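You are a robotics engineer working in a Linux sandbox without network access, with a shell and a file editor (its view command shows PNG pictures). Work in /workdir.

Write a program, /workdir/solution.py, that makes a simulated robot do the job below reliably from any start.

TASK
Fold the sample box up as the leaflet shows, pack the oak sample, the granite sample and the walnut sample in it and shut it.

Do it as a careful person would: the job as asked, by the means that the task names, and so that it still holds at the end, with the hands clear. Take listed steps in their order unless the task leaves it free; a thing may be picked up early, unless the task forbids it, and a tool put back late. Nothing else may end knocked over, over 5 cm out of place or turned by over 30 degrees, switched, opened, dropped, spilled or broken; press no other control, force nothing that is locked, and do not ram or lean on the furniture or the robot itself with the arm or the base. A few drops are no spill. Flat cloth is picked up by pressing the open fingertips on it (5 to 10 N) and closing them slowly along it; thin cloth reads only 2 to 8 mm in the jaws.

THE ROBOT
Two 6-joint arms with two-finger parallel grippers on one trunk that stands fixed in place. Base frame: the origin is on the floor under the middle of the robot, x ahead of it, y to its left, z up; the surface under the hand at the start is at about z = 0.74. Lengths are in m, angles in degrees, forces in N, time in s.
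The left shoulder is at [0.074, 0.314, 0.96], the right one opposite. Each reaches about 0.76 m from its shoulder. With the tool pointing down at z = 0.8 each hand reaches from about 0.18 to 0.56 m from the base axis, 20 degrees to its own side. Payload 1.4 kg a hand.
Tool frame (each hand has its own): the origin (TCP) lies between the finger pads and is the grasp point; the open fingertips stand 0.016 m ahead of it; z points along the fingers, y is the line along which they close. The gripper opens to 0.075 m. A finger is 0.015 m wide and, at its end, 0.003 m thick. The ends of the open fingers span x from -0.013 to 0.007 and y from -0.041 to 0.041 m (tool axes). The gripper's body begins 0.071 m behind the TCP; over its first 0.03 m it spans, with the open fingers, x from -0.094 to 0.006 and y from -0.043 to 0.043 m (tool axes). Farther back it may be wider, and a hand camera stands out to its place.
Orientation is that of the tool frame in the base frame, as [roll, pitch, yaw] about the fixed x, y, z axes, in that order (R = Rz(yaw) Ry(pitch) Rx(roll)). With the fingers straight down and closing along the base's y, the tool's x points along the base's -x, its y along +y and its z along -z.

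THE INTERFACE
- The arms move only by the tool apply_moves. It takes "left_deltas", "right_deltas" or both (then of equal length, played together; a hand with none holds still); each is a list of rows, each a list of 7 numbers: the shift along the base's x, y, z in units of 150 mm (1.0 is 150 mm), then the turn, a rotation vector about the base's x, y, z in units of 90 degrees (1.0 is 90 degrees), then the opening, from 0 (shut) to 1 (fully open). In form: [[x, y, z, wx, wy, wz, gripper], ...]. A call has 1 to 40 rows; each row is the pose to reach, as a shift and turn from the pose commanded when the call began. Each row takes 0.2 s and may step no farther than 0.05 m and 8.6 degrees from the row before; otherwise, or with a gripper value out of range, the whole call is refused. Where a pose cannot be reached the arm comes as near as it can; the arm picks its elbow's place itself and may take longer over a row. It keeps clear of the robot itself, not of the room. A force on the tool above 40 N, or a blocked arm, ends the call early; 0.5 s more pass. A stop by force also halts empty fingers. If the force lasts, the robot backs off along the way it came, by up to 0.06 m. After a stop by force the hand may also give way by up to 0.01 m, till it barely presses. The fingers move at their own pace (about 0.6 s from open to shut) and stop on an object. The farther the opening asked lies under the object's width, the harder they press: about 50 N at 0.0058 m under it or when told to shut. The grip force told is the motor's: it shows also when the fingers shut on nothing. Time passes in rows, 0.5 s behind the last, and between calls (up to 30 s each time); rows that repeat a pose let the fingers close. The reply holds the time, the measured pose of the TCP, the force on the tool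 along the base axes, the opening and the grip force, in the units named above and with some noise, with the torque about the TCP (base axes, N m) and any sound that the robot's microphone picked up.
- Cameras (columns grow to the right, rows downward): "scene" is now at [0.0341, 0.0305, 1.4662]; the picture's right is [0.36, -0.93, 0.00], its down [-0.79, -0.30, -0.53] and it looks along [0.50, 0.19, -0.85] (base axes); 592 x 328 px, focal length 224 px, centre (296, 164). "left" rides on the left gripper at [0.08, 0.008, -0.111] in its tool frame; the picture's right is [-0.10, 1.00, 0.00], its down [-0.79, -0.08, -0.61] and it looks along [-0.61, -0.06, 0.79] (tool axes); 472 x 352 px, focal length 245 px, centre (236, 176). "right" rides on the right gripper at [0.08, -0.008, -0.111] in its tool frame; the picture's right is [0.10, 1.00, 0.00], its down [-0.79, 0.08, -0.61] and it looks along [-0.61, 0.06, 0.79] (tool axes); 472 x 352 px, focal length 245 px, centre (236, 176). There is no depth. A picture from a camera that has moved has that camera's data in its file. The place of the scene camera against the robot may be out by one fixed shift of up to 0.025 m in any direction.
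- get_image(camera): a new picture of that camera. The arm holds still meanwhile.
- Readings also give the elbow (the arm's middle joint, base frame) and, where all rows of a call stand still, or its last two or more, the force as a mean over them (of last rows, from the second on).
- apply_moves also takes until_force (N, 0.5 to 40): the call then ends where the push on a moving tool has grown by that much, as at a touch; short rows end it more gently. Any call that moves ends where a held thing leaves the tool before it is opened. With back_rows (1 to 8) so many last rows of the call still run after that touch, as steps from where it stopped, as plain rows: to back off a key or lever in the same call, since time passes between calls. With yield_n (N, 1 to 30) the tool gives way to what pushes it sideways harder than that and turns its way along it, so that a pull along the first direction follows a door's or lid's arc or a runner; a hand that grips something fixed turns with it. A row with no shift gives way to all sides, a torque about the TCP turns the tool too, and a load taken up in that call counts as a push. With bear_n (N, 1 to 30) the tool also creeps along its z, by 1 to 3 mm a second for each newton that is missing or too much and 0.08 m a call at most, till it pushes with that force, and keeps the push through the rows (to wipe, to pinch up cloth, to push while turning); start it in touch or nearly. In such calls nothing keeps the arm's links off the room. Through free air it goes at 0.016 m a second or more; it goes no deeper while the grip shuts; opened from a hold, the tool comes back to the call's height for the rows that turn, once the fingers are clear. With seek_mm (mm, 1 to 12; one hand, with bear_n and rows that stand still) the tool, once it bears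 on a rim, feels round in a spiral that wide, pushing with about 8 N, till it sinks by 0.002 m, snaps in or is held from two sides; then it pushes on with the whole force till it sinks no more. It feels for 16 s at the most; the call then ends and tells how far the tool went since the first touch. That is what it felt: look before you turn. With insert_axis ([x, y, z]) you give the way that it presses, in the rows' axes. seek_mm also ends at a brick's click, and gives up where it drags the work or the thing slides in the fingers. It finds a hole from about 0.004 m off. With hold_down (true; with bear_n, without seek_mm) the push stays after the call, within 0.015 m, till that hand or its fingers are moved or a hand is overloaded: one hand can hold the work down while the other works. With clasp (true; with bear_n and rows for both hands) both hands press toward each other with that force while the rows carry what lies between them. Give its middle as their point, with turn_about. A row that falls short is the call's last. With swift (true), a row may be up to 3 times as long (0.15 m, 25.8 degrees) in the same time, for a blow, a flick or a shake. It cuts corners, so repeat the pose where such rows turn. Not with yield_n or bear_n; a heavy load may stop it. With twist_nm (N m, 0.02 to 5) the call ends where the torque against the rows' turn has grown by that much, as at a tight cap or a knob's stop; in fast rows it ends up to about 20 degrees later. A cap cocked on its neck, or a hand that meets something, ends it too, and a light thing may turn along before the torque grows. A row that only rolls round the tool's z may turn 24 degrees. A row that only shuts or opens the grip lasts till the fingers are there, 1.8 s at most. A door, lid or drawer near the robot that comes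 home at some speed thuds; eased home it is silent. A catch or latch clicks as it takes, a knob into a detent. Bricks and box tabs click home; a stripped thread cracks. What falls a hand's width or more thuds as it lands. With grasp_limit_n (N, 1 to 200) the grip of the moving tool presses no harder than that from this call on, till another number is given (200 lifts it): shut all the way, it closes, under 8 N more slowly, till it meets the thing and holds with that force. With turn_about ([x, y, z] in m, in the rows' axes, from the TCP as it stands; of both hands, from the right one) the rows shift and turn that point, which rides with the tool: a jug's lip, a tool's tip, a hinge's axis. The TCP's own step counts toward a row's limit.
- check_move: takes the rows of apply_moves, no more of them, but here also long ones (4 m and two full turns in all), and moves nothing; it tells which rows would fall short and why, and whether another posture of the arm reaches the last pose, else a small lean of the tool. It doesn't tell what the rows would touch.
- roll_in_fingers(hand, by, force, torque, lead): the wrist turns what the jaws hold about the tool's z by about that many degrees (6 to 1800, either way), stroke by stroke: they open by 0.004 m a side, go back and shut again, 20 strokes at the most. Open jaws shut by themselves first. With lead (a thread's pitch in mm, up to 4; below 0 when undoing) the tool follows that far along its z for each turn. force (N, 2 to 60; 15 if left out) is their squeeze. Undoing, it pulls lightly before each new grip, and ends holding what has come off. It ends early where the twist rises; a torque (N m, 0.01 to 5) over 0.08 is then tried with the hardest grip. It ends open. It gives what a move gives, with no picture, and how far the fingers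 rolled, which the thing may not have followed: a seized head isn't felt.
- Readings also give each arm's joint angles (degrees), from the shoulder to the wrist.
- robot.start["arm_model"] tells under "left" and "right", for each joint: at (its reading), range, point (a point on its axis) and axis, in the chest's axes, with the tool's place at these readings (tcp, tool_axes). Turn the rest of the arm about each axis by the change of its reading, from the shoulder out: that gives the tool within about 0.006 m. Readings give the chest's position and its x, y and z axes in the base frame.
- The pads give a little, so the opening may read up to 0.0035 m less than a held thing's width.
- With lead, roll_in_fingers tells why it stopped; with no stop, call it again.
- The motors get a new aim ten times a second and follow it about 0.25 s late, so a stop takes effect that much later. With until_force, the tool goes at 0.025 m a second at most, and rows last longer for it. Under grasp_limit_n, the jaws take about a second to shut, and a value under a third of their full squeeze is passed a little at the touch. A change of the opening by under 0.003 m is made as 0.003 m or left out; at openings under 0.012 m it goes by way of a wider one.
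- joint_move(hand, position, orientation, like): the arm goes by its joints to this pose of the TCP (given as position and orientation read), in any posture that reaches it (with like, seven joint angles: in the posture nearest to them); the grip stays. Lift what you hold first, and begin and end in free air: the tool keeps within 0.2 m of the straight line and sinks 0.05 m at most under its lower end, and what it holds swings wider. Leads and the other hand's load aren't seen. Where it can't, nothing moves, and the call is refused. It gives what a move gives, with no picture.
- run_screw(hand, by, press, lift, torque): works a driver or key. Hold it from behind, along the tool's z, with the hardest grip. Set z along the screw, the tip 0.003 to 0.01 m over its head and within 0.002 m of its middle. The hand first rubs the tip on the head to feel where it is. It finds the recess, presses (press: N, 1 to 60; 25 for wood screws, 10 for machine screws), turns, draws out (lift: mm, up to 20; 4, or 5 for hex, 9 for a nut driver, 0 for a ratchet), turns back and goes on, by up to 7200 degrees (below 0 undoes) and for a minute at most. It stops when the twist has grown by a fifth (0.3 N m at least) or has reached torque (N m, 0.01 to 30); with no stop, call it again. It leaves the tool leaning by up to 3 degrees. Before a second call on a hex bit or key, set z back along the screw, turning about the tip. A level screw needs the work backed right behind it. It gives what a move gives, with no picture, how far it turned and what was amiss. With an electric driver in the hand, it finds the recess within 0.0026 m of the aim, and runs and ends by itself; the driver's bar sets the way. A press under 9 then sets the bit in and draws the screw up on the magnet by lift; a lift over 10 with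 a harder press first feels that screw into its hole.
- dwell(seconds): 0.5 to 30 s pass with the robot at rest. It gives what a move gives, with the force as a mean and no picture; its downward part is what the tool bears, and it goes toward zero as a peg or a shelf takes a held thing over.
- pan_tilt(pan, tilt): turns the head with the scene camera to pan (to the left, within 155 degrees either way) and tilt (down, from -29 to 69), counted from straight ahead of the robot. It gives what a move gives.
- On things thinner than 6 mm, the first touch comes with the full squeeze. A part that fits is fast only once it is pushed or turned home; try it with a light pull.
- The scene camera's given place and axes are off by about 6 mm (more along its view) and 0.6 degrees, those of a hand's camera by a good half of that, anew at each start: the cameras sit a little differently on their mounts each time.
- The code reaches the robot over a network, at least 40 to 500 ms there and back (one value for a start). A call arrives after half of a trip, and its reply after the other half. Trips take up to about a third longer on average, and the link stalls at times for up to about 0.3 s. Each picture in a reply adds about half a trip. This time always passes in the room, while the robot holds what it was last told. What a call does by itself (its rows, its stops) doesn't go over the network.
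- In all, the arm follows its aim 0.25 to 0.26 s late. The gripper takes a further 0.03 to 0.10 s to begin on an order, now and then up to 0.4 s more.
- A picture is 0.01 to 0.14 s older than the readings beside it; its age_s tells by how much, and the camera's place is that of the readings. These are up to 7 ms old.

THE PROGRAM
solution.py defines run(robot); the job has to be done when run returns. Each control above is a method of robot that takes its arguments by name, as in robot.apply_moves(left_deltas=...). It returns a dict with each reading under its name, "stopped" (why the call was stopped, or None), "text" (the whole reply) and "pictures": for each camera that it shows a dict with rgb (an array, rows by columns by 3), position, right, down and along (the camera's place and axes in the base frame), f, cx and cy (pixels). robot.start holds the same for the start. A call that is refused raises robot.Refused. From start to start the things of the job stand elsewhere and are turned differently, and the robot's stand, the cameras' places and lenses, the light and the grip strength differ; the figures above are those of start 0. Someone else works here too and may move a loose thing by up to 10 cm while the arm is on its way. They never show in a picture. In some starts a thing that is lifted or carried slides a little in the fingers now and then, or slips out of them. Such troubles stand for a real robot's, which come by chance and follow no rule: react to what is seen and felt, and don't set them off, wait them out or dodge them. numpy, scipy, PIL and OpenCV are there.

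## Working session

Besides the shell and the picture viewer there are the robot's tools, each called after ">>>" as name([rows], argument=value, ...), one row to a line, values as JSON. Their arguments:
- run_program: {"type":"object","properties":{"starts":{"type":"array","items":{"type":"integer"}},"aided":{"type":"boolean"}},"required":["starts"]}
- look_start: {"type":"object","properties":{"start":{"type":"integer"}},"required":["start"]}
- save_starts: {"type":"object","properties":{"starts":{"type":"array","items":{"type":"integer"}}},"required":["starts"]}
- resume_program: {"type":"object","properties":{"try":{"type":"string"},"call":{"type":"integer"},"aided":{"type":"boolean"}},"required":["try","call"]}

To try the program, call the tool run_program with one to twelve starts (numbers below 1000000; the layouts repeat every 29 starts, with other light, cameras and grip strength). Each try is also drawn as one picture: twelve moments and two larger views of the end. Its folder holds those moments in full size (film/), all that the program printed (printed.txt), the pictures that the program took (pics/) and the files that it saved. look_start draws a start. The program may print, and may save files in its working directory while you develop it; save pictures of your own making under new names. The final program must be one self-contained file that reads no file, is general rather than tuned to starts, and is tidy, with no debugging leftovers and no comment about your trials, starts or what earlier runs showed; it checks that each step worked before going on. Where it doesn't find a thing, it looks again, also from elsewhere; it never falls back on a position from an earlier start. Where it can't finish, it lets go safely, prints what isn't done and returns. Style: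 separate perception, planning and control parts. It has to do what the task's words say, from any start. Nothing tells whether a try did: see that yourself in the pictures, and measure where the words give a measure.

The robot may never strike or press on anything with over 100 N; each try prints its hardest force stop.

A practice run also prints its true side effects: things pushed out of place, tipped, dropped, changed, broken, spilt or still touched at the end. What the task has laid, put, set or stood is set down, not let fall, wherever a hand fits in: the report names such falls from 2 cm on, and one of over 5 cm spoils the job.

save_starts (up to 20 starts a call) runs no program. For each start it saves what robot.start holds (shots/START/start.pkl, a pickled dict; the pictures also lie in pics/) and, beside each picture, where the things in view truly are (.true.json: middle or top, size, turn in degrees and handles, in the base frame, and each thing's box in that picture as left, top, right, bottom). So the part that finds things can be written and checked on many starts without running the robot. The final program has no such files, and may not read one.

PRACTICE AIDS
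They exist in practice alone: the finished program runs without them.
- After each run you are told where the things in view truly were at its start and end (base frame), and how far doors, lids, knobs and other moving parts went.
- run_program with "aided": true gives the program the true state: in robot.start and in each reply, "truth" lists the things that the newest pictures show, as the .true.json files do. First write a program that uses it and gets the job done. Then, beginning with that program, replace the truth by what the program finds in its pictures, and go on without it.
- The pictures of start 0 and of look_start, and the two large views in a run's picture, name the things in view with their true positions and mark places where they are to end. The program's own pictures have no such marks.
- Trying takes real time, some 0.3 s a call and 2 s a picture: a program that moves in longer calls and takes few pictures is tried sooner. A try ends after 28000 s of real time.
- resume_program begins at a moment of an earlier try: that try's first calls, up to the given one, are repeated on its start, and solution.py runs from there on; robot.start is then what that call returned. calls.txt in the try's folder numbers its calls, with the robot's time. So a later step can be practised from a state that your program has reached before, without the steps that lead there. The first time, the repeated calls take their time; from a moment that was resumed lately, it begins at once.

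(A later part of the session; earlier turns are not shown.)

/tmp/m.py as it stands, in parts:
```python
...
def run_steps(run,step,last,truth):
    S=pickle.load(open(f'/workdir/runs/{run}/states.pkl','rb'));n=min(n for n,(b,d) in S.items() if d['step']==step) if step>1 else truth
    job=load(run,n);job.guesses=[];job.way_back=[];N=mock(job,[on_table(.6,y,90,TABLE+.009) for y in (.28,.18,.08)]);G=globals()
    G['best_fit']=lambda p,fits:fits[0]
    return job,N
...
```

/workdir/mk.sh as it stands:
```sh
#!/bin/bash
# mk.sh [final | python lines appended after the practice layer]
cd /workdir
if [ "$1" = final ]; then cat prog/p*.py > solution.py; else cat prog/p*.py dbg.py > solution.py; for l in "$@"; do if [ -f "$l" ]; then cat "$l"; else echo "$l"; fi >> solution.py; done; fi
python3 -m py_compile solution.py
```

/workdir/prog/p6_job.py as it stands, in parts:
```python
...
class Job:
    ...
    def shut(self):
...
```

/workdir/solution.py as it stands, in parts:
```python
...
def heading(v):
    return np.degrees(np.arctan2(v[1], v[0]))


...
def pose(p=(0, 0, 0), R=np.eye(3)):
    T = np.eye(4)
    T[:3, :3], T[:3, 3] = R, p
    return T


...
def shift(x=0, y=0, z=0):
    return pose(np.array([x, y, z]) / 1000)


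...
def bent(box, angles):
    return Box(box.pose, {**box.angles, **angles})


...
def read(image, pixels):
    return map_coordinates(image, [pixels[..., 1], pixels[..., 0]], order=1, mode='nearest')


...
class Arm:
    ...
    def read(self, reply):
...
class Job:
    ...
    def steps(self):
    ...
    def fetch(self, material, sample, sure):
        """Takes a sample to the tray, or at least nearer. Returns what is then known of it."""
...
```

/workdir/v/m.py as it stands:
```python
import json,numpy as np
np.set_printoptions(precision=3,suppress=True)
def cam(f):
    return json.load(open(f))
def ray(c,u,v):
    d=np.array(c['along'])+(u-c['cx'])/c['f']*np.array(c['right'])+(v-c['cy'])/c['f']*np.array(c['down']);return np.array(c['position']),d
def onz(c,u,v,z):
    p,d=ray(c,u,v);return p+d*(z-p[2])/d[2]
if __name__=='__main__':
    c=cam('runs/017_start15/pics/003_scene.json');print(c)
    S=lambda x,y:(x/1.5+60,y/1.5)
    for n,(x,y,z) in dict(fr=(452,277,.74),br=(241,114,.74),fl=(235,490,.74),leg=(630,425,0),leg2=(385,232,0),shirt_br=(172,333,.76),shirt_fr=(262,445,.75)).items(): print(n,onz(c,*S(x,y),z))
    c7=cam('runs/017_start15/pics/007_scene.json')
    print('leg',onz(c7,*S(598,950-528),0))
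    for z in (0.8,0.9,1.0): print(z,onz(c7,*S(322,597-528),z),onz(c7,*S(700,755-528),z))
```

>>> resume_program(try="100_start116", call=91, aided=true)

```text
start 116: the program crashed; ended at 235 s after 30 calls; force stops 1, the hardest at 40 N; side effects: none; picture: runs/109_start116/film.png
truly, at the start (base frame, m): sample box middle [0.408, -0.082, 0.742], turned -97.0 degrees; oak sample middle [0.595, 0.387, 0.76], turned 175.0 degrees; sample box inside top [0.409, -0.083, 0.744], turned -97.0 degrees; granite sample middle [0.586, 0.281, 0.76], turned 175.0 degrees; walnut sample middle [0.577, 0.175, 0.759], turned 175.0 degrees; sample box wall top middle [0.28, -0.066, 0.742], turned to -0.0 degrees (shut 90.0, open 0.0); sample box inner wall middle [0.252, -0.062, 0.743], turned to -0.0 degrees (shut 90.0, open 0.0); sample box front wall middle [0.307, -0.069, 0.742], turned to -0.0 degrees (shut 90.0, open 0.0); sample box left front ear middle [0.322, 0.056, 0.744], turned to 1.6 degrees (shut 90.0, open 0.0); orange work t-shirt middle [0.387, 0.223, 0.751], its own corners (two of the hem, then the upper outer ends) [[0.342, 0.38, 0.749], [0.434, 0.38, 0.75], [0.487, 0.278, 0.75], [0.286, 0.278, 0.75]], the middle of its top edge [0.387, 0.406, 0.742], 28% lying open; sample box right front ear middle [0.29, -0.194, 0.742], turned to -0.0 degrees (shut 90.0, open 0.0); sample box left side middle [0.424, 0.043, 0.743], turned to 0.1 degrees (shut 90.0, open 0.0); sample box right side middle [0.391, -0.207, 0.742], turned to 0.0 degrees (shut 90.0, open 0.0); sample box back wall middle [0.508, -0.095, 0.742], turned to 0.0 degrees (shut 90.0, open 0.0); sample box left back ear middle [0.524, 0.03, 0.743], turned to -0.0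 degrees (shut 90.0, open 0.0); sample box right back ear middle [0.491, -0.22, 0.742], turned to 0.0 degrees (shut 90.0, open 0.0)
truly, at the end (base frame, m): sample box middle [0.408, -0.14, 0.742], turned -95.0 degrees; oak sample middle [0.595, 0.387, 0.76], turned 175.0 degrees; sample box inside top [0.409, -0.14, 0.743], turned -95.0 degrees; granite sample middle [0.586, 0.281, 0.76], turned 175.0 degrees; walnut sample middle [0.577, 0.175, 0.759], turned 175.0 degrees; orange work t-shirt middle [0.389, 0.231, 0.752], its own corners (two of the hem, then the upper outer ends) [[0.347, 0.392, 0.748], [0.442, 0.388, 0.749], [0.489, 0.283, 0.75], [0.291, 0.289, 0.75]], the middle of its top edge [0.394, 0.41, 0.742], 26% lying open; sample box right front ear middle [0.295, -0.244, 0.762], turned to -0.0 degrees (shut 90.0, open 0.0); sample box right side middle [0.397, -0.254, 0.762], turned to 56.9 degrees (shut 90.0, open 0.0); sample box right back ear middle [0.497, -0.263, 0.762], turned to 0.0 degrees (shut 90.0, open 0.0); sample box left front ear middle [0.318, -0.005, 0.742], turned to 1.0 degrees (shut 90.0, open 0.0); sample board middle [0.586, 0.281, 0.746], turned 175.0 degrees; sample box front wall middle [0.307, -0.13, 0.742], turned to 0.6 degrees (shut 90.0, open 0.0); sample box wall top middle [0.279, -0.127, 0.742], turned to -0.0 degrees (shut 90.0, open 0.0); sample box inner wall middle [0.252, -0.125, 0.742], turned to 0.0 degrees (shut 90.0, open 0.0); sample box left side middle [0.42, -0.014, 0.742], turned to 0.9 degrees (shut 90.0, open 0.0)
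truly, parts that move: sample box wall top turns from 90 (shut) to 0 (open) degrees: -0 at the start, -0.1 to -0 on the way, -0 at the end; sample box inner wall turns from 90 (shut) to 0 (open) degrees: -0 at the start, -0 to -0 on the way, 0 at the end; sample box front wall turns from 90 (shut) to 0 (open) degrees: -0 at the start, -0.2 to 0.7 on the way, 0.6 at the end; sample box left front ear turns from 90 (shut) to 0 (open) degrees: 1.6 at the start, 0.7 to 2.5 on the way, 1 at the end; sample box right front ear turns from 90 (shut) to 0 (open) degrees: -0 at the start, -0 to -0 on the way, -0 at the end; sample box left side turns from 90 (shut) to 0 (open) degrees: 0.1 at the start, 0.1 to 1.9 on the way, 0.9 at the end; sample box right side turns from 90 (shut) to 0 (open) degrees: 0 at the start, 0 to 103.8 on the way, 56.9 at the end; sample box back wall turns from 90 (shut) to 0 (open) degrees: 0 at the start, -1.2 to 0.3 on the way, 0 at the end
[91] peel 60 [ 186. -418.   66.  238.  518.] [309.3 107.6 740. ]
[102] says: stopped in row 4 (left hand): the held thing left the tool; the commanded pose is now the measured one
[107] tug l [372. 191. 780.] e[  3.  17. -10.] F[-4. -3.  2.] g3 w4.8 r [ 370. -204.  778.] e[  2. -19.  -8.] F[ 1.  1. -3.] g7 w2.0 1020s
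[109] tug l [376. 256. 774.] e[  6.  37. -16.] F[-4. -4.  2.] g15 w4.8 r [ 373. -224.  769.] e[  5. -38. -17.] F[-1.  2. -2.] g10 w2.0 1093s
[111] tug l [377. 255. 777.] e[ 2. -1.  3.] F[ 1.  0. -1.] g8 w4.8 r [ 363. -269.  791.] e[-4. -7.  5.] F[-3.  3.  1.] g2 w2.0 1162s
[121] search at 0.397 -0.137 -5 off [0.6 0.5] -0.2 t0
1@91 1331s
Traceback (most recent call last):
  File "solution.py", line 2471, in run
    f=noted(steps[D['step']][1]);job.attempt(f) if RETRY else f();D['step']+=1
                                                              ~^^
  File "solution.py", line 2453, in f
    try: return step()
                ~~~~^^
  File "solution.py", line 2058, in fold_far_side
    self.free_from_shirt()
    ~~~~~~~~~~~~~~~~~~~~^^
  File "solution.py", line 2343, in <lambda>
    g=lambda *a,**k:f(old,*a,**k)
                    ~^^^^^^^^^^^^
  File "solution.py", line 2490, in _
    old(s);say('free',loud=True);s.park(s.left,s.right);s.rig.picture()
    ~~~^^^
  File "solution.py", line 2014, in free_from_shirt
    self.look()
    ~~~~~~~~~^^
  File "solution.py", line 2343, in <lambda>
    g=lambda *a,**k:f(old,*a,**k)
                    ~^^^^^^^^^^^^
  File "solution.py", line 2417, in _
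    old(s,*a,**k);say('look',versus(s.box));checkpoint()
    ~~~^^^^^^^^^^
  File "solution.py", line 1869, in look
    guesses = self.guesses or [({}, unsure), *others]
              ^^^^^^^^^^^^
AttributeError: 'Job' object has no attribute 'guesses'
```

View /workdir/runs/109_start116/film.png

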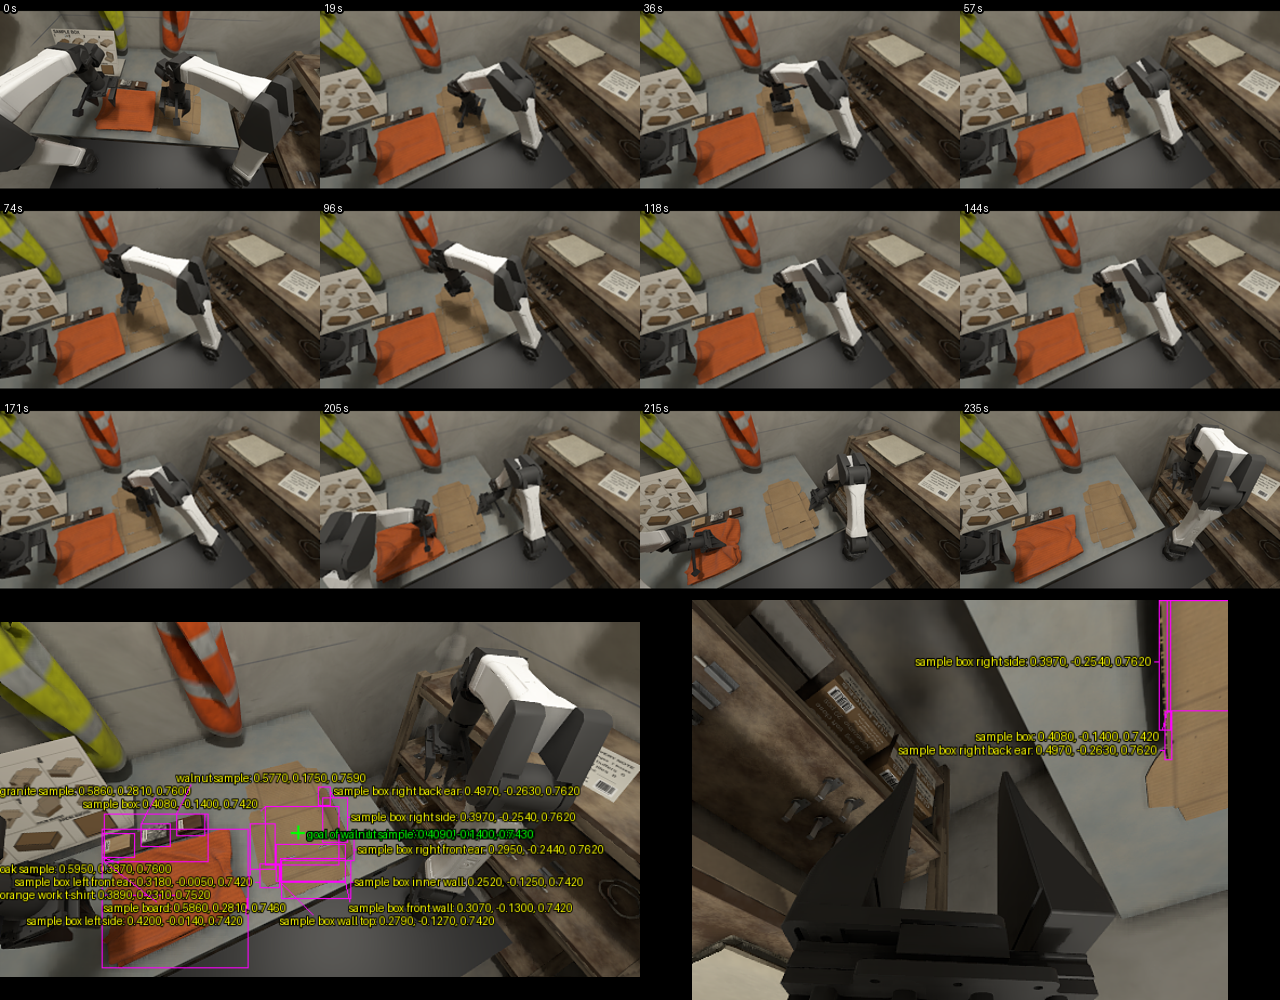

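```bash
cd /workdir; cat runs/109_start116/log.txt | cut -c1-220; tail -32 runs/109_start116/calls.txt | cut -c1-150; ls runs/109_start116/pics
```

```text
[91] STEP 1 folding up the far side 447s
[91] peel 60 [ 186. -418.   66.  238.  518.] [309.3 107.6 740. ]
[94]   hover 99 0.77 [ 0.3 -1.1 -0.1]
[95]     r tip [ -22 -115   18] err [ 2  1 -3] [0 0 0] F [0 0 2] w44/44 
[96]     r tip [ -22 -113   18] err [ 2  3 -2] [1 0 0] F [ 0 -2  3] w2/0 
[97]     r tip [ -22 -122   31] err [ 2  1 -6] [-1  1  0] F [-3  1  2] w2/0 
[100] tug l [368. 110. 790.] e[-2. -1.  0.] F[ 2. -0.  3.] g7 w56.0 499s
[100]     l tip [-54 157  34] err [-2 -1  0] [0 0 0] F [2 0 3] w56/56 
[101] tug l [366. 112. 761.] e[-3.  1. -5.] F[-2.  1. 13.] g27 w55.8 539s
[101]     l tip [-56 159   5] err [-3  0 -5] [1 0 0] F [-2  1 13] w56/56 
[102] says: stopped in row 4 (left hand): the held thing left the tool; the commanded pose is now the measured one
[104] tug l [368. 109. 760.] e[-2. -2. -6.] F[ 0. -0. 12.] g27 w8.4 858s
[104]     l tip [-54 156   4] err [-2 -2 -6] [0 0 0] F [ 0  0 12] w8/0 
[105] tug l [367. 127. 785.] e[-3.  3. -5.] F[ 1. -1.  1.] g2 w4.8 952s
[105]     l tip [-55 162  35] err [-3  3 -5] [1 1 0] F [ 1 -1  1] w5/0 
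[107] tug l [372. 191. 780.] e[  3.  17. -10.] F[-4. -3.  2.] g3 w4.8 r [ 370. -204.  778.] e[  2. -19.  -8.] F[ 1.  1. -3.] g7 w2.0 1020s
[109] tug l [376. 256. 774.] e[  6.  37. -16.] F[-4. -4.  2.] g15 w4.8 r [ 373. -224.  769.] e[  5. -38. -17.] F[-1.  2. -2.] g10 w2.0 1093s
[111] tug l [377. 255. 777.] e[ 2. -1.  3.] F[ 1.  0. -1.] g8 w4.8 r [ 363. -269.  791.] e[-4. -7.  5.] F[-3.  3.  1.] g2 w2.0 1162s
[112] tug l [369. 113. 780.] e[-0.  2. -2.] F[-3.  3. -2.] g3 w4.8 1282s
[112]     l tip [-53 160  25] err [-1  2 -2] [0 0 0] F [-4  3 -2] w5/0 
[113] tug l [370. 113. 780.] e[ 0.  2. -2.] F[-4.  2.  1.] g3 w39.6 1313s
[113]     l tip [-52 161  24] err [ 0  2 -2] [1 0 0] F [-4  1  1] w40/40 
[114] tug l [370. 113. 833.] e[ 1.  2. -3.] F[-1.  1. -2.] g10 w39.6 1319s
[114]     l tip [-52 161  77] err [ 0  2 -3] [1 0 0] F [-1  1 -2] w40/40 
[115]     r tip [ -19 -198   28] err [-2 -5  8] [-2  0  1] F [ 2 -1 -2] w2/0 
[116]     r tip [ -18 -198   28] err [-2 -6  8] [-2  0  1] F [ 1  0 -1] w44/44 
[117]     r tip [ -21 -228   82] err [-4 -6 10] [-1  1  2] F [ 1  2 -1] w44/44 
[121]   track 308 0.97 0.0s
[121] search at 0.397 -0.137 -5 off [0.6 0.5] -0.2 t0
[121] {'check_move': [2, 3.2], 'apply_moves': [22, 860.3], 'get_image': [5, 19.0], 'pan_tilt': [1, 1.1]}
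90 178.9 s apply_moves
91 179.1 s get_image
92 179.4 s check_move
93 181.9 s apply_moves
94 182.1 s get_image
95 183.9 s apply_moves
96 186.0 s apply_moves
97 188.0 s apply_moves
98 188.2 s check_move
99 191.1 s apply_moves
100 192.6 s apply_moves
101 194.8 s apply_moves
102 197.2 s apply_moves
103 198.5 s apply_moves
104 205.4 s apply_moves
105 208.3 s apply_moves
106 210.2 s apply_moves
107 210.3 s get_image
108 212.3 s apply_moves
109 212.6 s get_image
110 214.4 s apply_moves
111 214.6 s get_image
112 219.0 s apply_moves
113 220.7 s apply_moves
114 222.2 s apply_moves
115 224.3 s apply_moves
116 226.2 s apply_moves
117 227.7 s apply_moves
118 230.4 s apply_moves
119 233.1 s apply_moves
120 234.3 s pan_tilt
121 234.4 s get_image
116_right.json
116_right.png
120_right.json
120_right.png
135_scene.json
135_scene.png
137_scene.json
137_scene.png
139_scene.json
139_scene.png
150_scene.json
150_scene.png
```

```bash
cd /workdir; ./mk.sh final; python3 - <<'EOF'
import ast,re
s=open('solution.py').read();t=ast.parse(s)
names=set()
for n in ast.walk(t):
    if isinstance(n,(ast.FunctionDef,ast.ClassDef)): names.add(n.name)
for n in t.body:
    if isinstance(n,ast.Assign):
        for x in ast.walk(n.targets[0]):
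            if isinstance(x,ast.Name): names.add(x.id)
print([n for n in names if len(re.findall(r'\b'+n+r'\b',s))<2])
EOF
python3 -m pyflakes solution.py 2>/dev/null; awk 'length>100' solution.py; python3 - <<'EOF'
exec(open('/tmp/m.py').read().split("job,N=run_steps")[0])
job,N=run_steps('100_start147',10,14,0)
for name,step in job.steps()[10:14]: step();print(name,N)
s=job.box.pose@shift(-35,57,3);job.packed.pop();job.box=bent(job.box,{'back':37,'lid':0});print(job.fetch('wood',s,True))
job,N=run_steps('100_start137',9,14,0)
for name,step in job.steps()[9:14]: step();print(name,N,job.box.pose[:2,3]*1000,heading(job.box.pose[:,0]))
EOF
rm -rf prog_110; cp -r prog prog_110; md5sum solution.py
```

```text
['__call__', 'run']
packing the oak sample [5, 224.5]
packing the granite sample [10, 437.0]
packing the walnut sample [15, 640.5]
eb0d096361d18da4eafe6ded79f64e20  solution.py
Traceback (most recent call last):
  File "<stdin>", line 3, in <module>
  File "<string>", line 501, in shut
Trouble: the lid does not stay shut
```

```bash
cd /workdir; python3 - <<'EOF'
exec(open('/tmp/m.py').read().split("job,N=run_steps")[0])
job,N=run_steps('100_start137',9,14,0)
for name,step in job.steps()[9:13]: step();print(name,N,job.box.pose[:2,3]*1000,heading(job.box.pose[:,0]))
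s=job.box.pose@shift(-35,57,3);job.packed.pop();print(job.fetch('wood',s,True))
best_fit=lambda p,fits:fits[-1]
job.shut();print('shut',N)
EOF
```

```text
setting the box out for packing [3, 118.5] [ 335. -194.] 96.00000000000001
packing the oak sample [8, 343.0] [ 335. -194.] 96.00000000000001
packing the granite sample [13, 549.5] [ 335. -194.] 96.00000000000001
packing the walnut sample [18, 756.0] [ 335. -194.] 96.00000000000001
Sample(pose=array([[-0.1, -1. ,  0. ,  0.3],
       [ 1. , -0.1,  0. , -0.2],
       [ 0. ,  0. ,  1. ,  0.7],
       [ 0. ,  0. ,  0. ,  1. ]]), score=0.6)
shut [25, 1120.0]
```

>>> run_program(starts=[212,213,214,215,216,217,218,219,220,221,222,223])

```text
start 212: the program ran to its end; ended at 55 s after 29 calls; force stops 0; side effects: none; picture: runs/110_start212/film.png
truly, at the start (base frame, m): sample box middle [0.32, -0.207, 0.741], turned -97.0 degrees; oak sample middle [0.612, 0.017, 0.758], turned 18.0 degrees; sample box inside top [0.321, -0.207, 0.743], turned -97.0 degrees; granite sample middle [0.579, 0.117, 0.758], turned 18.0 degrees; walnut sample middle [0.546, 0.218, 0.758], turned 18.0 degrees; sample box left side middle [0.335, -0.082, 0.741], turned to 0.0 degrees (shut 90.0, open 0.0); sample box front wall middle [0.219, -0.195, 0.741], turned to -0.0 degrees (shut 90.0, open 0.0); sample box left front ear middle [0.233, -0.07, 0.741], turned to -0.0 degrees (shut 90.0, open 0.0); sample box wall top middle [0.191, -0.191, 0.741], turned to -0.0 degrees (shut 90.0, open 0.0); sample box back wall middle [0.42, -0.219, 0.741], turned to -0.0 degrees (shut 90.0, open 0.0); sample box inner wall middle [0.164, -0.188, 0.741], turned to -0.0 degrees (shut 90.0, open 0.0); sample box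 left back ear middle [0.435, -0.094, 0.741], turned to 0.0 degrees (shut 90.0, open 0.0); sample box right side middle [0.305, -0.332, 0.741], turned to 0.0 degrees (shut 90.0, open 0.0); sample box right front ear middle [0.203, -0.32, 0.741], turned to -0.0 degrees (shut 90.0, open 0.0); sample box right back ear middle [0.405, -0.344, 0.741], turned to 0.0 degrees (shut 90.0, open 0.0); sample box lid middle [0.515, -0.231, 0.741], turned to 0.0 degrees (shut 90.0, open 0.0)
truly, at the end (base frame, m): sample box middle [0.32, -0.207, 0.741], turned -97.0 degrees; oak sample middle [0.612, 0.017, 0.758], turned 18.0 degrees; sample box inside top [0.321, -0.207, 0.743], turned -97.0 degrees; granite sample middle [0.579, 0.117, 0.758], turned 18.0 degrees; walnut sample middle [0.546, 0.218, 0.758], turned 18.0 degrees; orange work t-shirt middle [0.337, 0.173, 0.751], its own corners (two of the hem, then the upper outer ends) [[0.292, 0.33, 0.749], [0.384, 0.33, 0.75], [0.437, 0.228, 0.75], [0.236, 0.228, 0.75]], the middle of its top edge [0.337, 0.356, 0.742], 28% lying open; sample box right side middle [0.305, -0.332, 0.741], turned to 0.0 degrees (shut 90.0, open 0.0); sample box right front ear middle [0.203, -0.32, 0.741], turned to -0.0 degrees (shut 90.0, open 0.0); sample box right back ear middle [0.405, -0.344, 0.741], turned to 0.0 degrees (shut 90.0, open 0.0); sample box front wall middle [0.219, -0.195, 0.741], turned to -0.0 degrees (shut 90.0, open 0.0); sample box right lid wing middle [0.505, -0.346, 0.741], turned to 0.0 degrees (shut 90.0, open 0.0); sample box wall top middle [0.191, -0.191, 0.741], turned to -0.0 degrees (shut 90.0, open 0.0); sample box back wall middle [0.42, -0.219, 0.741], turned to -0.0 degrees (shut 90.0, open 0.0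); sample box inner wall middle [0.164, -0.188, 0.741], turned to -0.0 degrees (shut 90.0, open 0.0); sample box lid middle [0.515, -0.231, 0.741], turned to 0.0 degrees (shut 90.0, open 0.0); sample board middle [0.579, 0.117, 0.744], turned 18.0 degrees
truly, parts that move: sample box left side turns from 90 (shut) to 0 (open) degrees: 0 at the start, 0 to 0 on the way, 0 at the end; sample box front wall turns from 90 (shut) to 0 (open) degrees: -0 at the start, -0 to -0 on the way, -0 at the end; sample box left front ear turns from 90 (shut) to 0 (open) degrees: -0 at the start, -0 to -0 on the way, -0 at the end; sample box wall top turns from 90 (shut) to 0 (open) degrees: -0 at the start, -0 to -0 on the way, -0 at the end; sample box back wall turns from 90 (shut) to 0 (open) degrees: -0 at the start, -0 to -0 on the way, -0 at the end; sample box inner wall turns from 90 (shut) to 0 (open) degrees: -0 at the start, -0 to -0 on the way, -0 at the end; sample box left back ear turns from 90 (shut) to 0 (open) degrees: 0 at the start, 0 to 0 on the way, 0 at the end; sample box right side turns from 90 (shut) to 0 (open) degrees: 0 at the start, 0 to 0 on the way, 0 at the end
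Trying again, because a hand has fallen short.
Trying again, because a hand has fallen short.
Stopped because a hand has fallen short. Not done: finding the blank, folding up the far side, folding up the near side, folding in the front ears, rolling over the front wall, locking the front wall, folding in the back ears, folding up the back wall, folding the wings and the tuck flap, setting the box out for packing, packing the oak sample, packing the granite sample, packing the walnut sample, shutting the lid.

start 213: the program ran to its end; ended at 1479 s after 685 calls; force stops 0; side effects: none; picture: runs/110_start213/film.png
truly, at the start (base frame, m): sample box middle [0.401, -0.206, 0.741], turned -115.0 degrees; oak sample middle [0.593, 0.279, 0.758], turned 173.0 degrees; sample box inside top [0.402, -0.207, 0.743], turned -115.0 degrees; granite sample middle [0.581, 0.174, 0.758], turned 173.0 degrees; walnut sample middle [0.568, 0.069, 0.758], turned 173.0 degrees; sample box wall top middle [0.283, -0.152, 0.741], turned to -0.0 degrees (shut 90.0, open 0.0); sample box front wall middle [0.309, -0.164, 0.741], turned to -0.0 degrees (shut 90.0, open 0.0); sample box inner wall middle [0.258, -0.141, 0.741], turned to -0.0 degrees (shut 90.0, open 0.0); sample box right front ear middle [0.255, -0.278, 0.741], turned to -0.0 degrees (shut 90.0, open 0.0); sample box left front ear middle [0.36, -0.049, 0.741], turned to -0.0 degrees (shut 90.0, open 0.0); sample box right side middle [0.348, -0.321, 0.741], turned to 0.0 degrees (shut 90.0, open 0.0); sample box left side middle [0.453, -0.091, 0.741], turned to 0.0 degrees (shut 90.0, open 0.0); orange work t-shirt middle [0.337, 0.223, 0.751], its own corners (two of the hem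, then the upper outer ends) [[0.292, 0.38, 0.749], [0.384, 0.38, 0.75], [0.437, 0.278, 0.75], [0.236, 0.278, 0.75]], the middle of its top edge [0.337, 0.406, 0.742], 28% lying open; sample box back wall middle [0.493, -0.248, 0.741], turned to -0.0 degrees (shut 90.0, open 0.0); sample box right back ear middle [0.44, -0.363, 0.741], turned to 0.0 degrees (shut 90.0, open 0.0); sample box left back ear middle [0.545, -0.133, 0.741], turned to 0.0 degrees (shut 90.0, open 0.0)
truly, at the end (base frame, m): sample box inside top [0.326, -0.158, 0.743], turned 6.0 degrees; walnut sample middle [0.273, -0.159, 0.752], turned -174.0 degrees; orange work t-shirt middle [0.336, 0.201, 0.751], its own corners (two of the hem, then the upper outer ends) [[0.295, 0.359, 0.749], [0.384, 0.358, 0.75], [0.436, 0.255, 0.75], [0.237, 0.258, 0.75]], the middle of its top edge [0.339, 0.384, 0.742], 28% lying open; sample box wall top middle [0.334, -0.232, 0.791], turned to 89.1 degrees (shut 90.0, open 0.0); sample box front wall middle [0.334, -0.236, 0.766], turned to 89.4 degrees (shut 90.0, open 0.0); sample box inner wall middle [0.334, -0.229, 0.767], turned to 90.1 degrees (shut 90.0, open 0.0); sample box lid flap middle [0.333, -0.224, 0.764], turned to 84.6 degrees (shut 90.0, open 0.0); sample box left side middle [0.225, -0.17, 0.766], turned to 89.7 degrees (shut 90.0, open 0.0); sample box left lid wing middle [0.229, -0.164, 0.768], turned to 90.1 degrees (shut 90.0, open 0.0); sample box lid middle [0.326, -0.152, 0.787], turned to 95.0 degrees (shut 90.0, open 0.0); sample box right side middle [0.427, -0.149, 0.766], turned to 90.6 degrees (shut 90.0, open 0.0); sample box back wall middle [0.318, -0.082, 0.766], turned to 87.6 degrees (shut 90.0, open 0.0); sample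 board middle [0.587, 0.172, 0.744], turned 171.0 degrees
truly, parts that move: sample box wall top turns from 90 (shut) to 0 (open) degrees: -0 at the start, -0 to 97.7 on the way, 89.1 at the end; sample box front wall turns from 90 (shut) to 0 (open) degrees: -0 at the start, -0.6 to 90.7 on the way, 89.4 at the end; sample box inner wall turns from 90 (shut) to 0 (open) degrees: -0 at the start, -0 to 109.5 on the way, 90.1 at the end; sample box right front ear turns from 90 (shut) to 0 (open) degrees: -0 at the start, -31.5 to 161.5 on the way, 89.6 at the end; sample box left front ear turns from 90 (shut) to 0 (open) degrees: -0 at the start, -10.4 to 157.9 on the way, 89.6 at the end; sample box right side turns from 90 (shut) to 0 (open) degrees: 0 at the start, 0 to 91.6 on the way, 90.6 at the end; sample box left side turns from 90 (shut) to 0 (open) degrees: 0 at the start, 0 to 90.4 on the way, 89.7 at the end; sample box back wall turns from 90 (shut) to 0 (open) degrees: -0 at the start, -0.3 to 90.5 on the way, 87.6 at the end

start 214: the program ran to its end; ended at 1642 s after 684 calls; force stops 0; side effects: none; picture: runs/110_start214/film.png
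truly, at the start (base frame, m): sample box middle [0.44, -0.333, 0.741], turned -81.0 degrees; oak sample middle [0.531, -0.064, 0.758], turned -2.0 degrees; sample box inside top [0.441, -0.333, 0.743], turned -81.0 degrees; granite sample middle [0.534, 0.042, 0.758], turned -2.0 degrees; walnut sample middle [0.537, 0.148, 0.758], turned -2.0 degrees; sample box left front ear middle [0.319, -0.224, 0.741], turned to -0.0 degrees (shut 90.0, open 0.0); sample box left side middle [0.421, -0.208, 0.741], turned to 0.0 degrees (shut 90.0, open 0.0); sample box front wall middle [0.34, -0.348, 0.741], turned to -0.0 degrees (shut 90.0, open 0.0); sample box wall top middle [0.312, -0.352, 0.741], turned to -0.0 degrees (shut 90.0, open 0.0); sample box inner wall middle [0.285, -0.356, 0.741], turned to -0.0 degrees (shut 90.0, open 0.0); sample box left back ear middle [0.52, -0.193, 0.741], turned to 0.0 degrees (shut 90.0, open 0.0); sample box back wall middle [0.54, -0.318, 0.741], turned to -0.0 degrees (shut 90.0, open 0.0); sample box right front ear middle [0.357, -0.473, 0.741], turned to -0.0 degrees (shut 90.0, open 0.0); sample box right side middle [0.459, -0.458, 0.741], turned to 0.0 degrees (shut 90.0, open 0.0); orange work t-shirt middle [0.337, 0.073, 0.751], its own corners (two of the hem, then the upper outer ends) [[0.292, 0.23, 0.749], [0.384, 0.23, 0.75], [0.437, 0.128, 0.75], [0.236, 0.128, 0.75]], the middle of its top edge [0.337, 0.256, 0.742], 28% lying open; sample box left lid wing middle [0.62, -0.188, 0.741], turned to 0.0 degrees (shut 90.0, open 0.0)
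truly, at the end (base frame, m): sample box middle [0.349, -0.213, 0.741], turned 6.0 degrees; oak sample middle [0.411, -0.203, 0.752], turned 6.0 degrees; sample box inside top [0.349, -0.211, 0.743], turned 6.0 degrees; granite sample middle [0.352, -0.205, 0.752], turned 5.0 degrees; walnut sample middle [0.293, -0.218, 0.752], turned 6.0 degrees; sample box wall top middle [0.357, -0.286, 0.791], turned to 88.8 degrees (shut 90.0, open 0.0); sample box front wall middle [0.358, -0.289, 0.766], turned to 89.4 degrees (shut 90.0, open 0.0); sample box inner wall middle [0.357, -0.282, 0.767], turned to 90.3 degrees (shut 90.0, open 0.0); sample box lid flap middle [0.356, -0.278, 0.767], turned to 86.0 degrees (shut 90.0, open 0.0); sample box left side middle [0.248, -0.224, 0.766], turned to 89.7 degrees (shut 90.0, open 0.0); sample box left lid wing middle [0.252, -0.219, 0.77], turned to 90.8 degrees (shut 90.0, open 0.0); sample box lid middle [0.348, -0.206, 0.789], turned to 93.7 degrees (shut 90.0, open 0.0); orange work t-shirt middle [0.337, 0.073, 0.751], its own corners (two of the hem, then the upper outer ends) [[0.292, 0.23, 0.749], [0.384, 0.23, 0.75], [0.437, 0.128, 0.75], [0.236, 0.128, 0.75]], the middle of its top edge [0.337, 0.256, 0.742], 28% lying open; sample box right side middle [0.45, -0.202, 0.766], turned to 89.7 degrees (shut 90.0, open 0.0); sample box left back ear middle [0.267, -0.148, 0.766], turned to 89.4 degrees (shut 90.0, open 0.0); sample box back wall middle [0.34, -0.136, 0.766], turned to 87.5 degrees (shut 90.0, open 0.0)
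truly, parts that move: sample box left front ear turns from 90 (shut) to 0 (open) degrees: -0 at the start, -10.3 to 160.1 on the way, 89.6 at the end; sample box left side turns from 90 (shut) to 0 (open) degrees: 0 at the start, 0 to 94.1 on the way, 89.7 at the end; sample box front wall turns from 90 (shut) to 0 (open) degrees: -0 at the start, -0 to 90.8 on the way, 89.4 at the end; sample box wall top turns from 90 (shut) to 0 (open) degrees: -0 at the start, -0.4 to 98.3 on the way, 88.8 at the end; sample box inner wall turns from 90 (shut) to 0 (open) degrees: -0 at the start, -0.5 to 110.1 on the way, 90.3 at the end; sample box left back ear turns from 90 (shut) to 0 (open) degrees: 0 at the start, -10.4 to 159.2 on the way, 89.4 at the end; sample box back wall turns from 90 (shut) to 0 (open) degrees: -0 at the start, -0.4 to 90.5 on the way, 87.5 at the end; sample box right front ear turns from 90 (shut) to 0 (open) degrees: -0 at the start, -10.5 to 162.2 on the way, 89.6 at the end

start 215: the program ran to its end; ended at 1450 s after 647 calls; force stops 0; side effects: none; picture: runs/110_start215/film.png
truly, at the start (base frame, m): sample box middle [0.447, -0.271, 0.741], turned -109.0 degrees; oak sample middle [0.56, 0.227, 0.758], turned 178.0 degrees; sample box inside top [0.448, -0.271, 0.743], turned -109.0 degrees; granite sample middle [0.557, 0.121, 0.758], turned 178.0 degrees; walnut sample middle [0.554, 0.015, 0.758], turned 178.0 degrees; sample box inner wall middle [0.299, -0.219, 0.741], turned to -0.0 degrees (shut 90.0, open 0.0); sample box wall top middle [0.325, -0.228, 0.741], turned to -0.0 degrees (shut 90.0, open 0.0); sample box front wall middle [0.351, -0.238, 0.741], turned to -0.0 degrees (shut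 90.0, open 0.0); sample box left front ear middle [0.391, -0.118, 0.741], turned to -0.0 degrees (shut 90.0, open 0.0); sample box right front ear middle [0.308, -0.356, 0.741], turned to -0.0 degrees (shut 90.0, open 0.0); sample box left side middle [0.488, -0.152, 0.741], turned to 0.0 degrees (shut 90.0, open 0.0); sample box right side middle [0.405, -0.39, 0.741], turned to 0.0 degrees (shut 90.0, open 0.0); sample box leaflet middle [0.704, 0.51, 0.875], turned -90.0 degrees; orange work t-shirt middle [0.337, 0.173, 0.751], its own corners (two of the hem, then the upper outer ends) [[0.292, 0.33, 0.749], [0.384, 0.33, 0.75], [0.437, 0.228, 0.75], [0.236, 0.228, 0.75]], the middle of its top edge [0.337, 0.356, 0.742], 28% lying open; sample box back wall middle [0.542, -0.304, 0.741], turned to -0.0 degrees (shut 90.0, open 0.0); sample box left back ear middle [0.583, -0.185, 0.741], turned to 0.0 degrees (shut 90.0, open 0.0)
truly, at the end (base frame, m): walnut sample middle [0.285, -0.167, 0.752], turned -174.0 degrees; orange work t-shirt middle [0.337, 0.173, 0.751], its own corners (two of the hem, then the upper outer ends) [[0.292, 0.33, 0.749], [0.384, 0.33, 0.75], [0.437, 0.228, 0.75], [0.236, 0.228, 0.75]], the middle of its top edge [0.337, 0.356, 0.742], 28% lying open; sample box wall top middle [0.347, -0.23, 0.791], turned to 88.9 degrees (shut 90.0, open 0.0); sample box front wall middle [0.348, -0.233, 0.766], turned to 89.4 degrees (shut 90.0, open 0.0); sample box inner wall middle [0.347, -0.226, 0.767], turned to 90.2 degrees (shut 90.0, open 0.0); sample box lid flap middle [0.347, -0.222, 0.764], turned to 84.6 degrees (shut 90.0, open 0.0); sample box left side middle [0.239, -0.167, 0.766], turned to 89.7 degrees (shut 90.0, open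 0.0); sample box lid middle [0.339, -0.15, 0.787], turned to 95.0 degrees (shut 90.0, open 0.0); sample box right side middle [0.441, -0.146, 0.766], turned to 90.8 degrees (shut 90.0, open 0.0); sample box right lid wing middle [0.436, -0.142, 0.768], turned to 90.5 degrees (shut 90.0, open 0.0); sample board middle [0.558, 0.121, 0.744], turned 178.0 degrees; sample box back wall middle [0.332, -0.079, 0.766], turned to 87.6 degrees (shut 90.0, open 0.0)
truly, parts that move: sample box inner wall turns from 90 (shut) to 0 (open) degrees: -0 at the start, -0.9 to 110.1 on the way, 90.2 at the end; sample box wall top turns from 90 (shut) to 0 (open) degrees: -0 at the start, -0.7 to 98.3 on the way, 88.9 at the end; sample box front wall turns from 90 (shut) to 0 (open) degrees: -0 at the start, -0 to 95.8 on the way, 89.4 at the end; sample box left front ear turns from 90 (shut) to 0 (open) degrees: -0 at the start, -10 to 158.5 on the way, 89.6 at the end; sample box right front ear turns from 90 (shut) to 0 (open) degrees: -0 at the start, -10.2 to 165.9 on the way, 89.6 at the end; sample box left side turns from 90 (shut) to 0 (open) degrees: 0 at the start, 0 to 91.6 on the way, 89.7 at the end; sample box right side turns from 90 (shut) to 0 (open) degrees: 0 at the start, 0 to 91.6 on the way, 90.8 at the end; sample box back wall turns from 90 (shut) to 0 (open) degrees: -0 at the start, -0.5 to 90.5 on the way, 87.6 at the end

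start 216: the program ran to its end; ended at 1767 s after 868 calls; force stops 1, the hardest at 40 N; side effects: none; picture: runs/110_start216/film.png
truly, at the start (base frame, m): sample box middle [0.405, -0.342, 0.741], turned -81.0 degrees; oak sample middle [0.559, 0.128, 0.758], turned -174.0 degrees; sample box inside top [0.407, -0.342, 0.743], turned -81.0 degrees; granite sample middle [0.569, 0.023, 0.758], turned -174.0 degrees; walnut sample middle [0.579, -0.083, 0.758], turned -174.0 degrees; sample box left front ear middle [0.283, -0.234, 0.741], turned to -0.0 degrees (shut 90.0, open 0.0); sample box wall top middle [0.278, -0.363, 0.741], turned to -0.0 degrees (shut 90.0, open 0.0); sample box front wall middle [0.305, -0.358, 0.741], turned to -0.0 degrees (shut 90.0, open 0.0); sample box inner wall middle [0.251, -0.368, 0.741], turned to -0.0 degrees (shut 90.0, open 0.0); sample box left side middle [0.384, -0.217, 0.741], turned to 0.0 degrees (shut 90.0, open 0.0); sample box right front ear middle [0.325, -0.483, 0.741], turned to -0.0 degrees (shut 90.0, open 0.0); sample box left back ear middle [0.484, -0.201, 0.741], turned to 0.0 degrees (shut 90.0, open 0.0); sample box back wall middle [0.505, -0.325, 0.741], turned to -0.0 degrees (shut 90.0, open 0.0); sample box right side middle [0.426, -0.466, 0.741], turned to 0.0 degrees (shut 90.0, open 0.0); orange work t-shirt middle [0.337, 0.073, 0.751], its own corners (two of the hem, then the upper outer ends) [[0.291, 0.23, 0.749], [0.383, 0.23, 0.75], [0.437, 0.128, 0.75], [0.236, 0.128, 0.75]], the middle of its top edge [0.337, 0.256, 0.742], 28% lying open; sample box left lid wing middle [0.584, -0.195, 0.741], turned to 0.0 degrees (shut 90.0, open 0.0)
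truly, at the end (base frame, m): sample box inside top [0.329, -0.203, 0.743], turned 6.0 degrees; sample box wall top middle [0.337, -0.278, 0.791], turned to 88.6 degrees (shut 90.0, open 0.0); sample box front wall middle [0.337, -0.281, 0.766], turned to 89.4 degrees (shut 90.0, open 0.0); sample box inner wall middle [0.336, -0.274, 0.767], turned to 90.5 degrees (shut 90.0, open 0.0); sample box lid flap middle [0.336, -0.27, 0.764], turned to 84.6 degrees (shut 90.0, open 0.0); orange work t-shirt middle [0.337, 0.073, 0.751], its own corners (two of the hem, then the upper outer ends) [[0.291, 0.23, 0.749], [0.383, 0.23, 0.75], [0.437, 0.128, 0.75], [0.236, 0.128, 0.75]], the middle of its top edge [0.337, 0.256, 0.742], 28% lying open; sample box left side middle [0.228, -0.214, 0.766], turned to 89.7 degrees (shut 90.0, open 0.0); sample box lid middle [0.329, -0.198, 0.787], turned to 95.0 degrees (shut 90.0, open 0.0); sample box right side middle [0.43, -0.195, 0.766], turned to 90.5 degrees (shut 90.0, open 0.0); sample box back wall middle [0.322, -0.127, 0.766], turned to 87.6 degrees (shut 90.0, open 0.0)
truly, parts that move: sample box left front ear turns from 90 (shut) to 0 (open) degrees: -0 at the start, -9.2 to 159.9 on the way, 89.6 at the end; sample box wall top turns from 90 (shut) to 0 (open) degrees: -0 at the start, -0.3 to 97.8 on the way, 88.6 at the end; sample box front wall turns from 90 (shut) to 0 (open) degrees: -0 at the start, -0 to 97.9 on the way, 89.4 at the end; sample box inner wall turns from 90 (shut) to 0 (open) degrees: -0 at the start, -0.3 to 108.9 on the way, 90.5 at the end; sample box left side turns from 90 (shut) to 0 (open) degrees: 0 at the start, 0 to 90.4 on the way, 89.7 at the end; sample box right front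 ear turns from 90 (shut) to 0 (open) degrees: -0 at the start, -7.6 to 164.8 on the way, 89.6 at the end; sample box left back ear turns from 90 (shut) to 0 (open) degrees: 0 at the start, -9.3 to 159.8 on the way, 89.5 at the end; sample box back wall turns from 90 (shut) to 0 (open) degrees: -0 at the start, -0.2 to 90.5 on the way, 87.6 at the end
Trying again, because a flap does not stay up.

start 217: the program ran to its end; ended at 1390 s after 708 calls; force stops 0; side effects: none; picture: runs/110_start217/film.png
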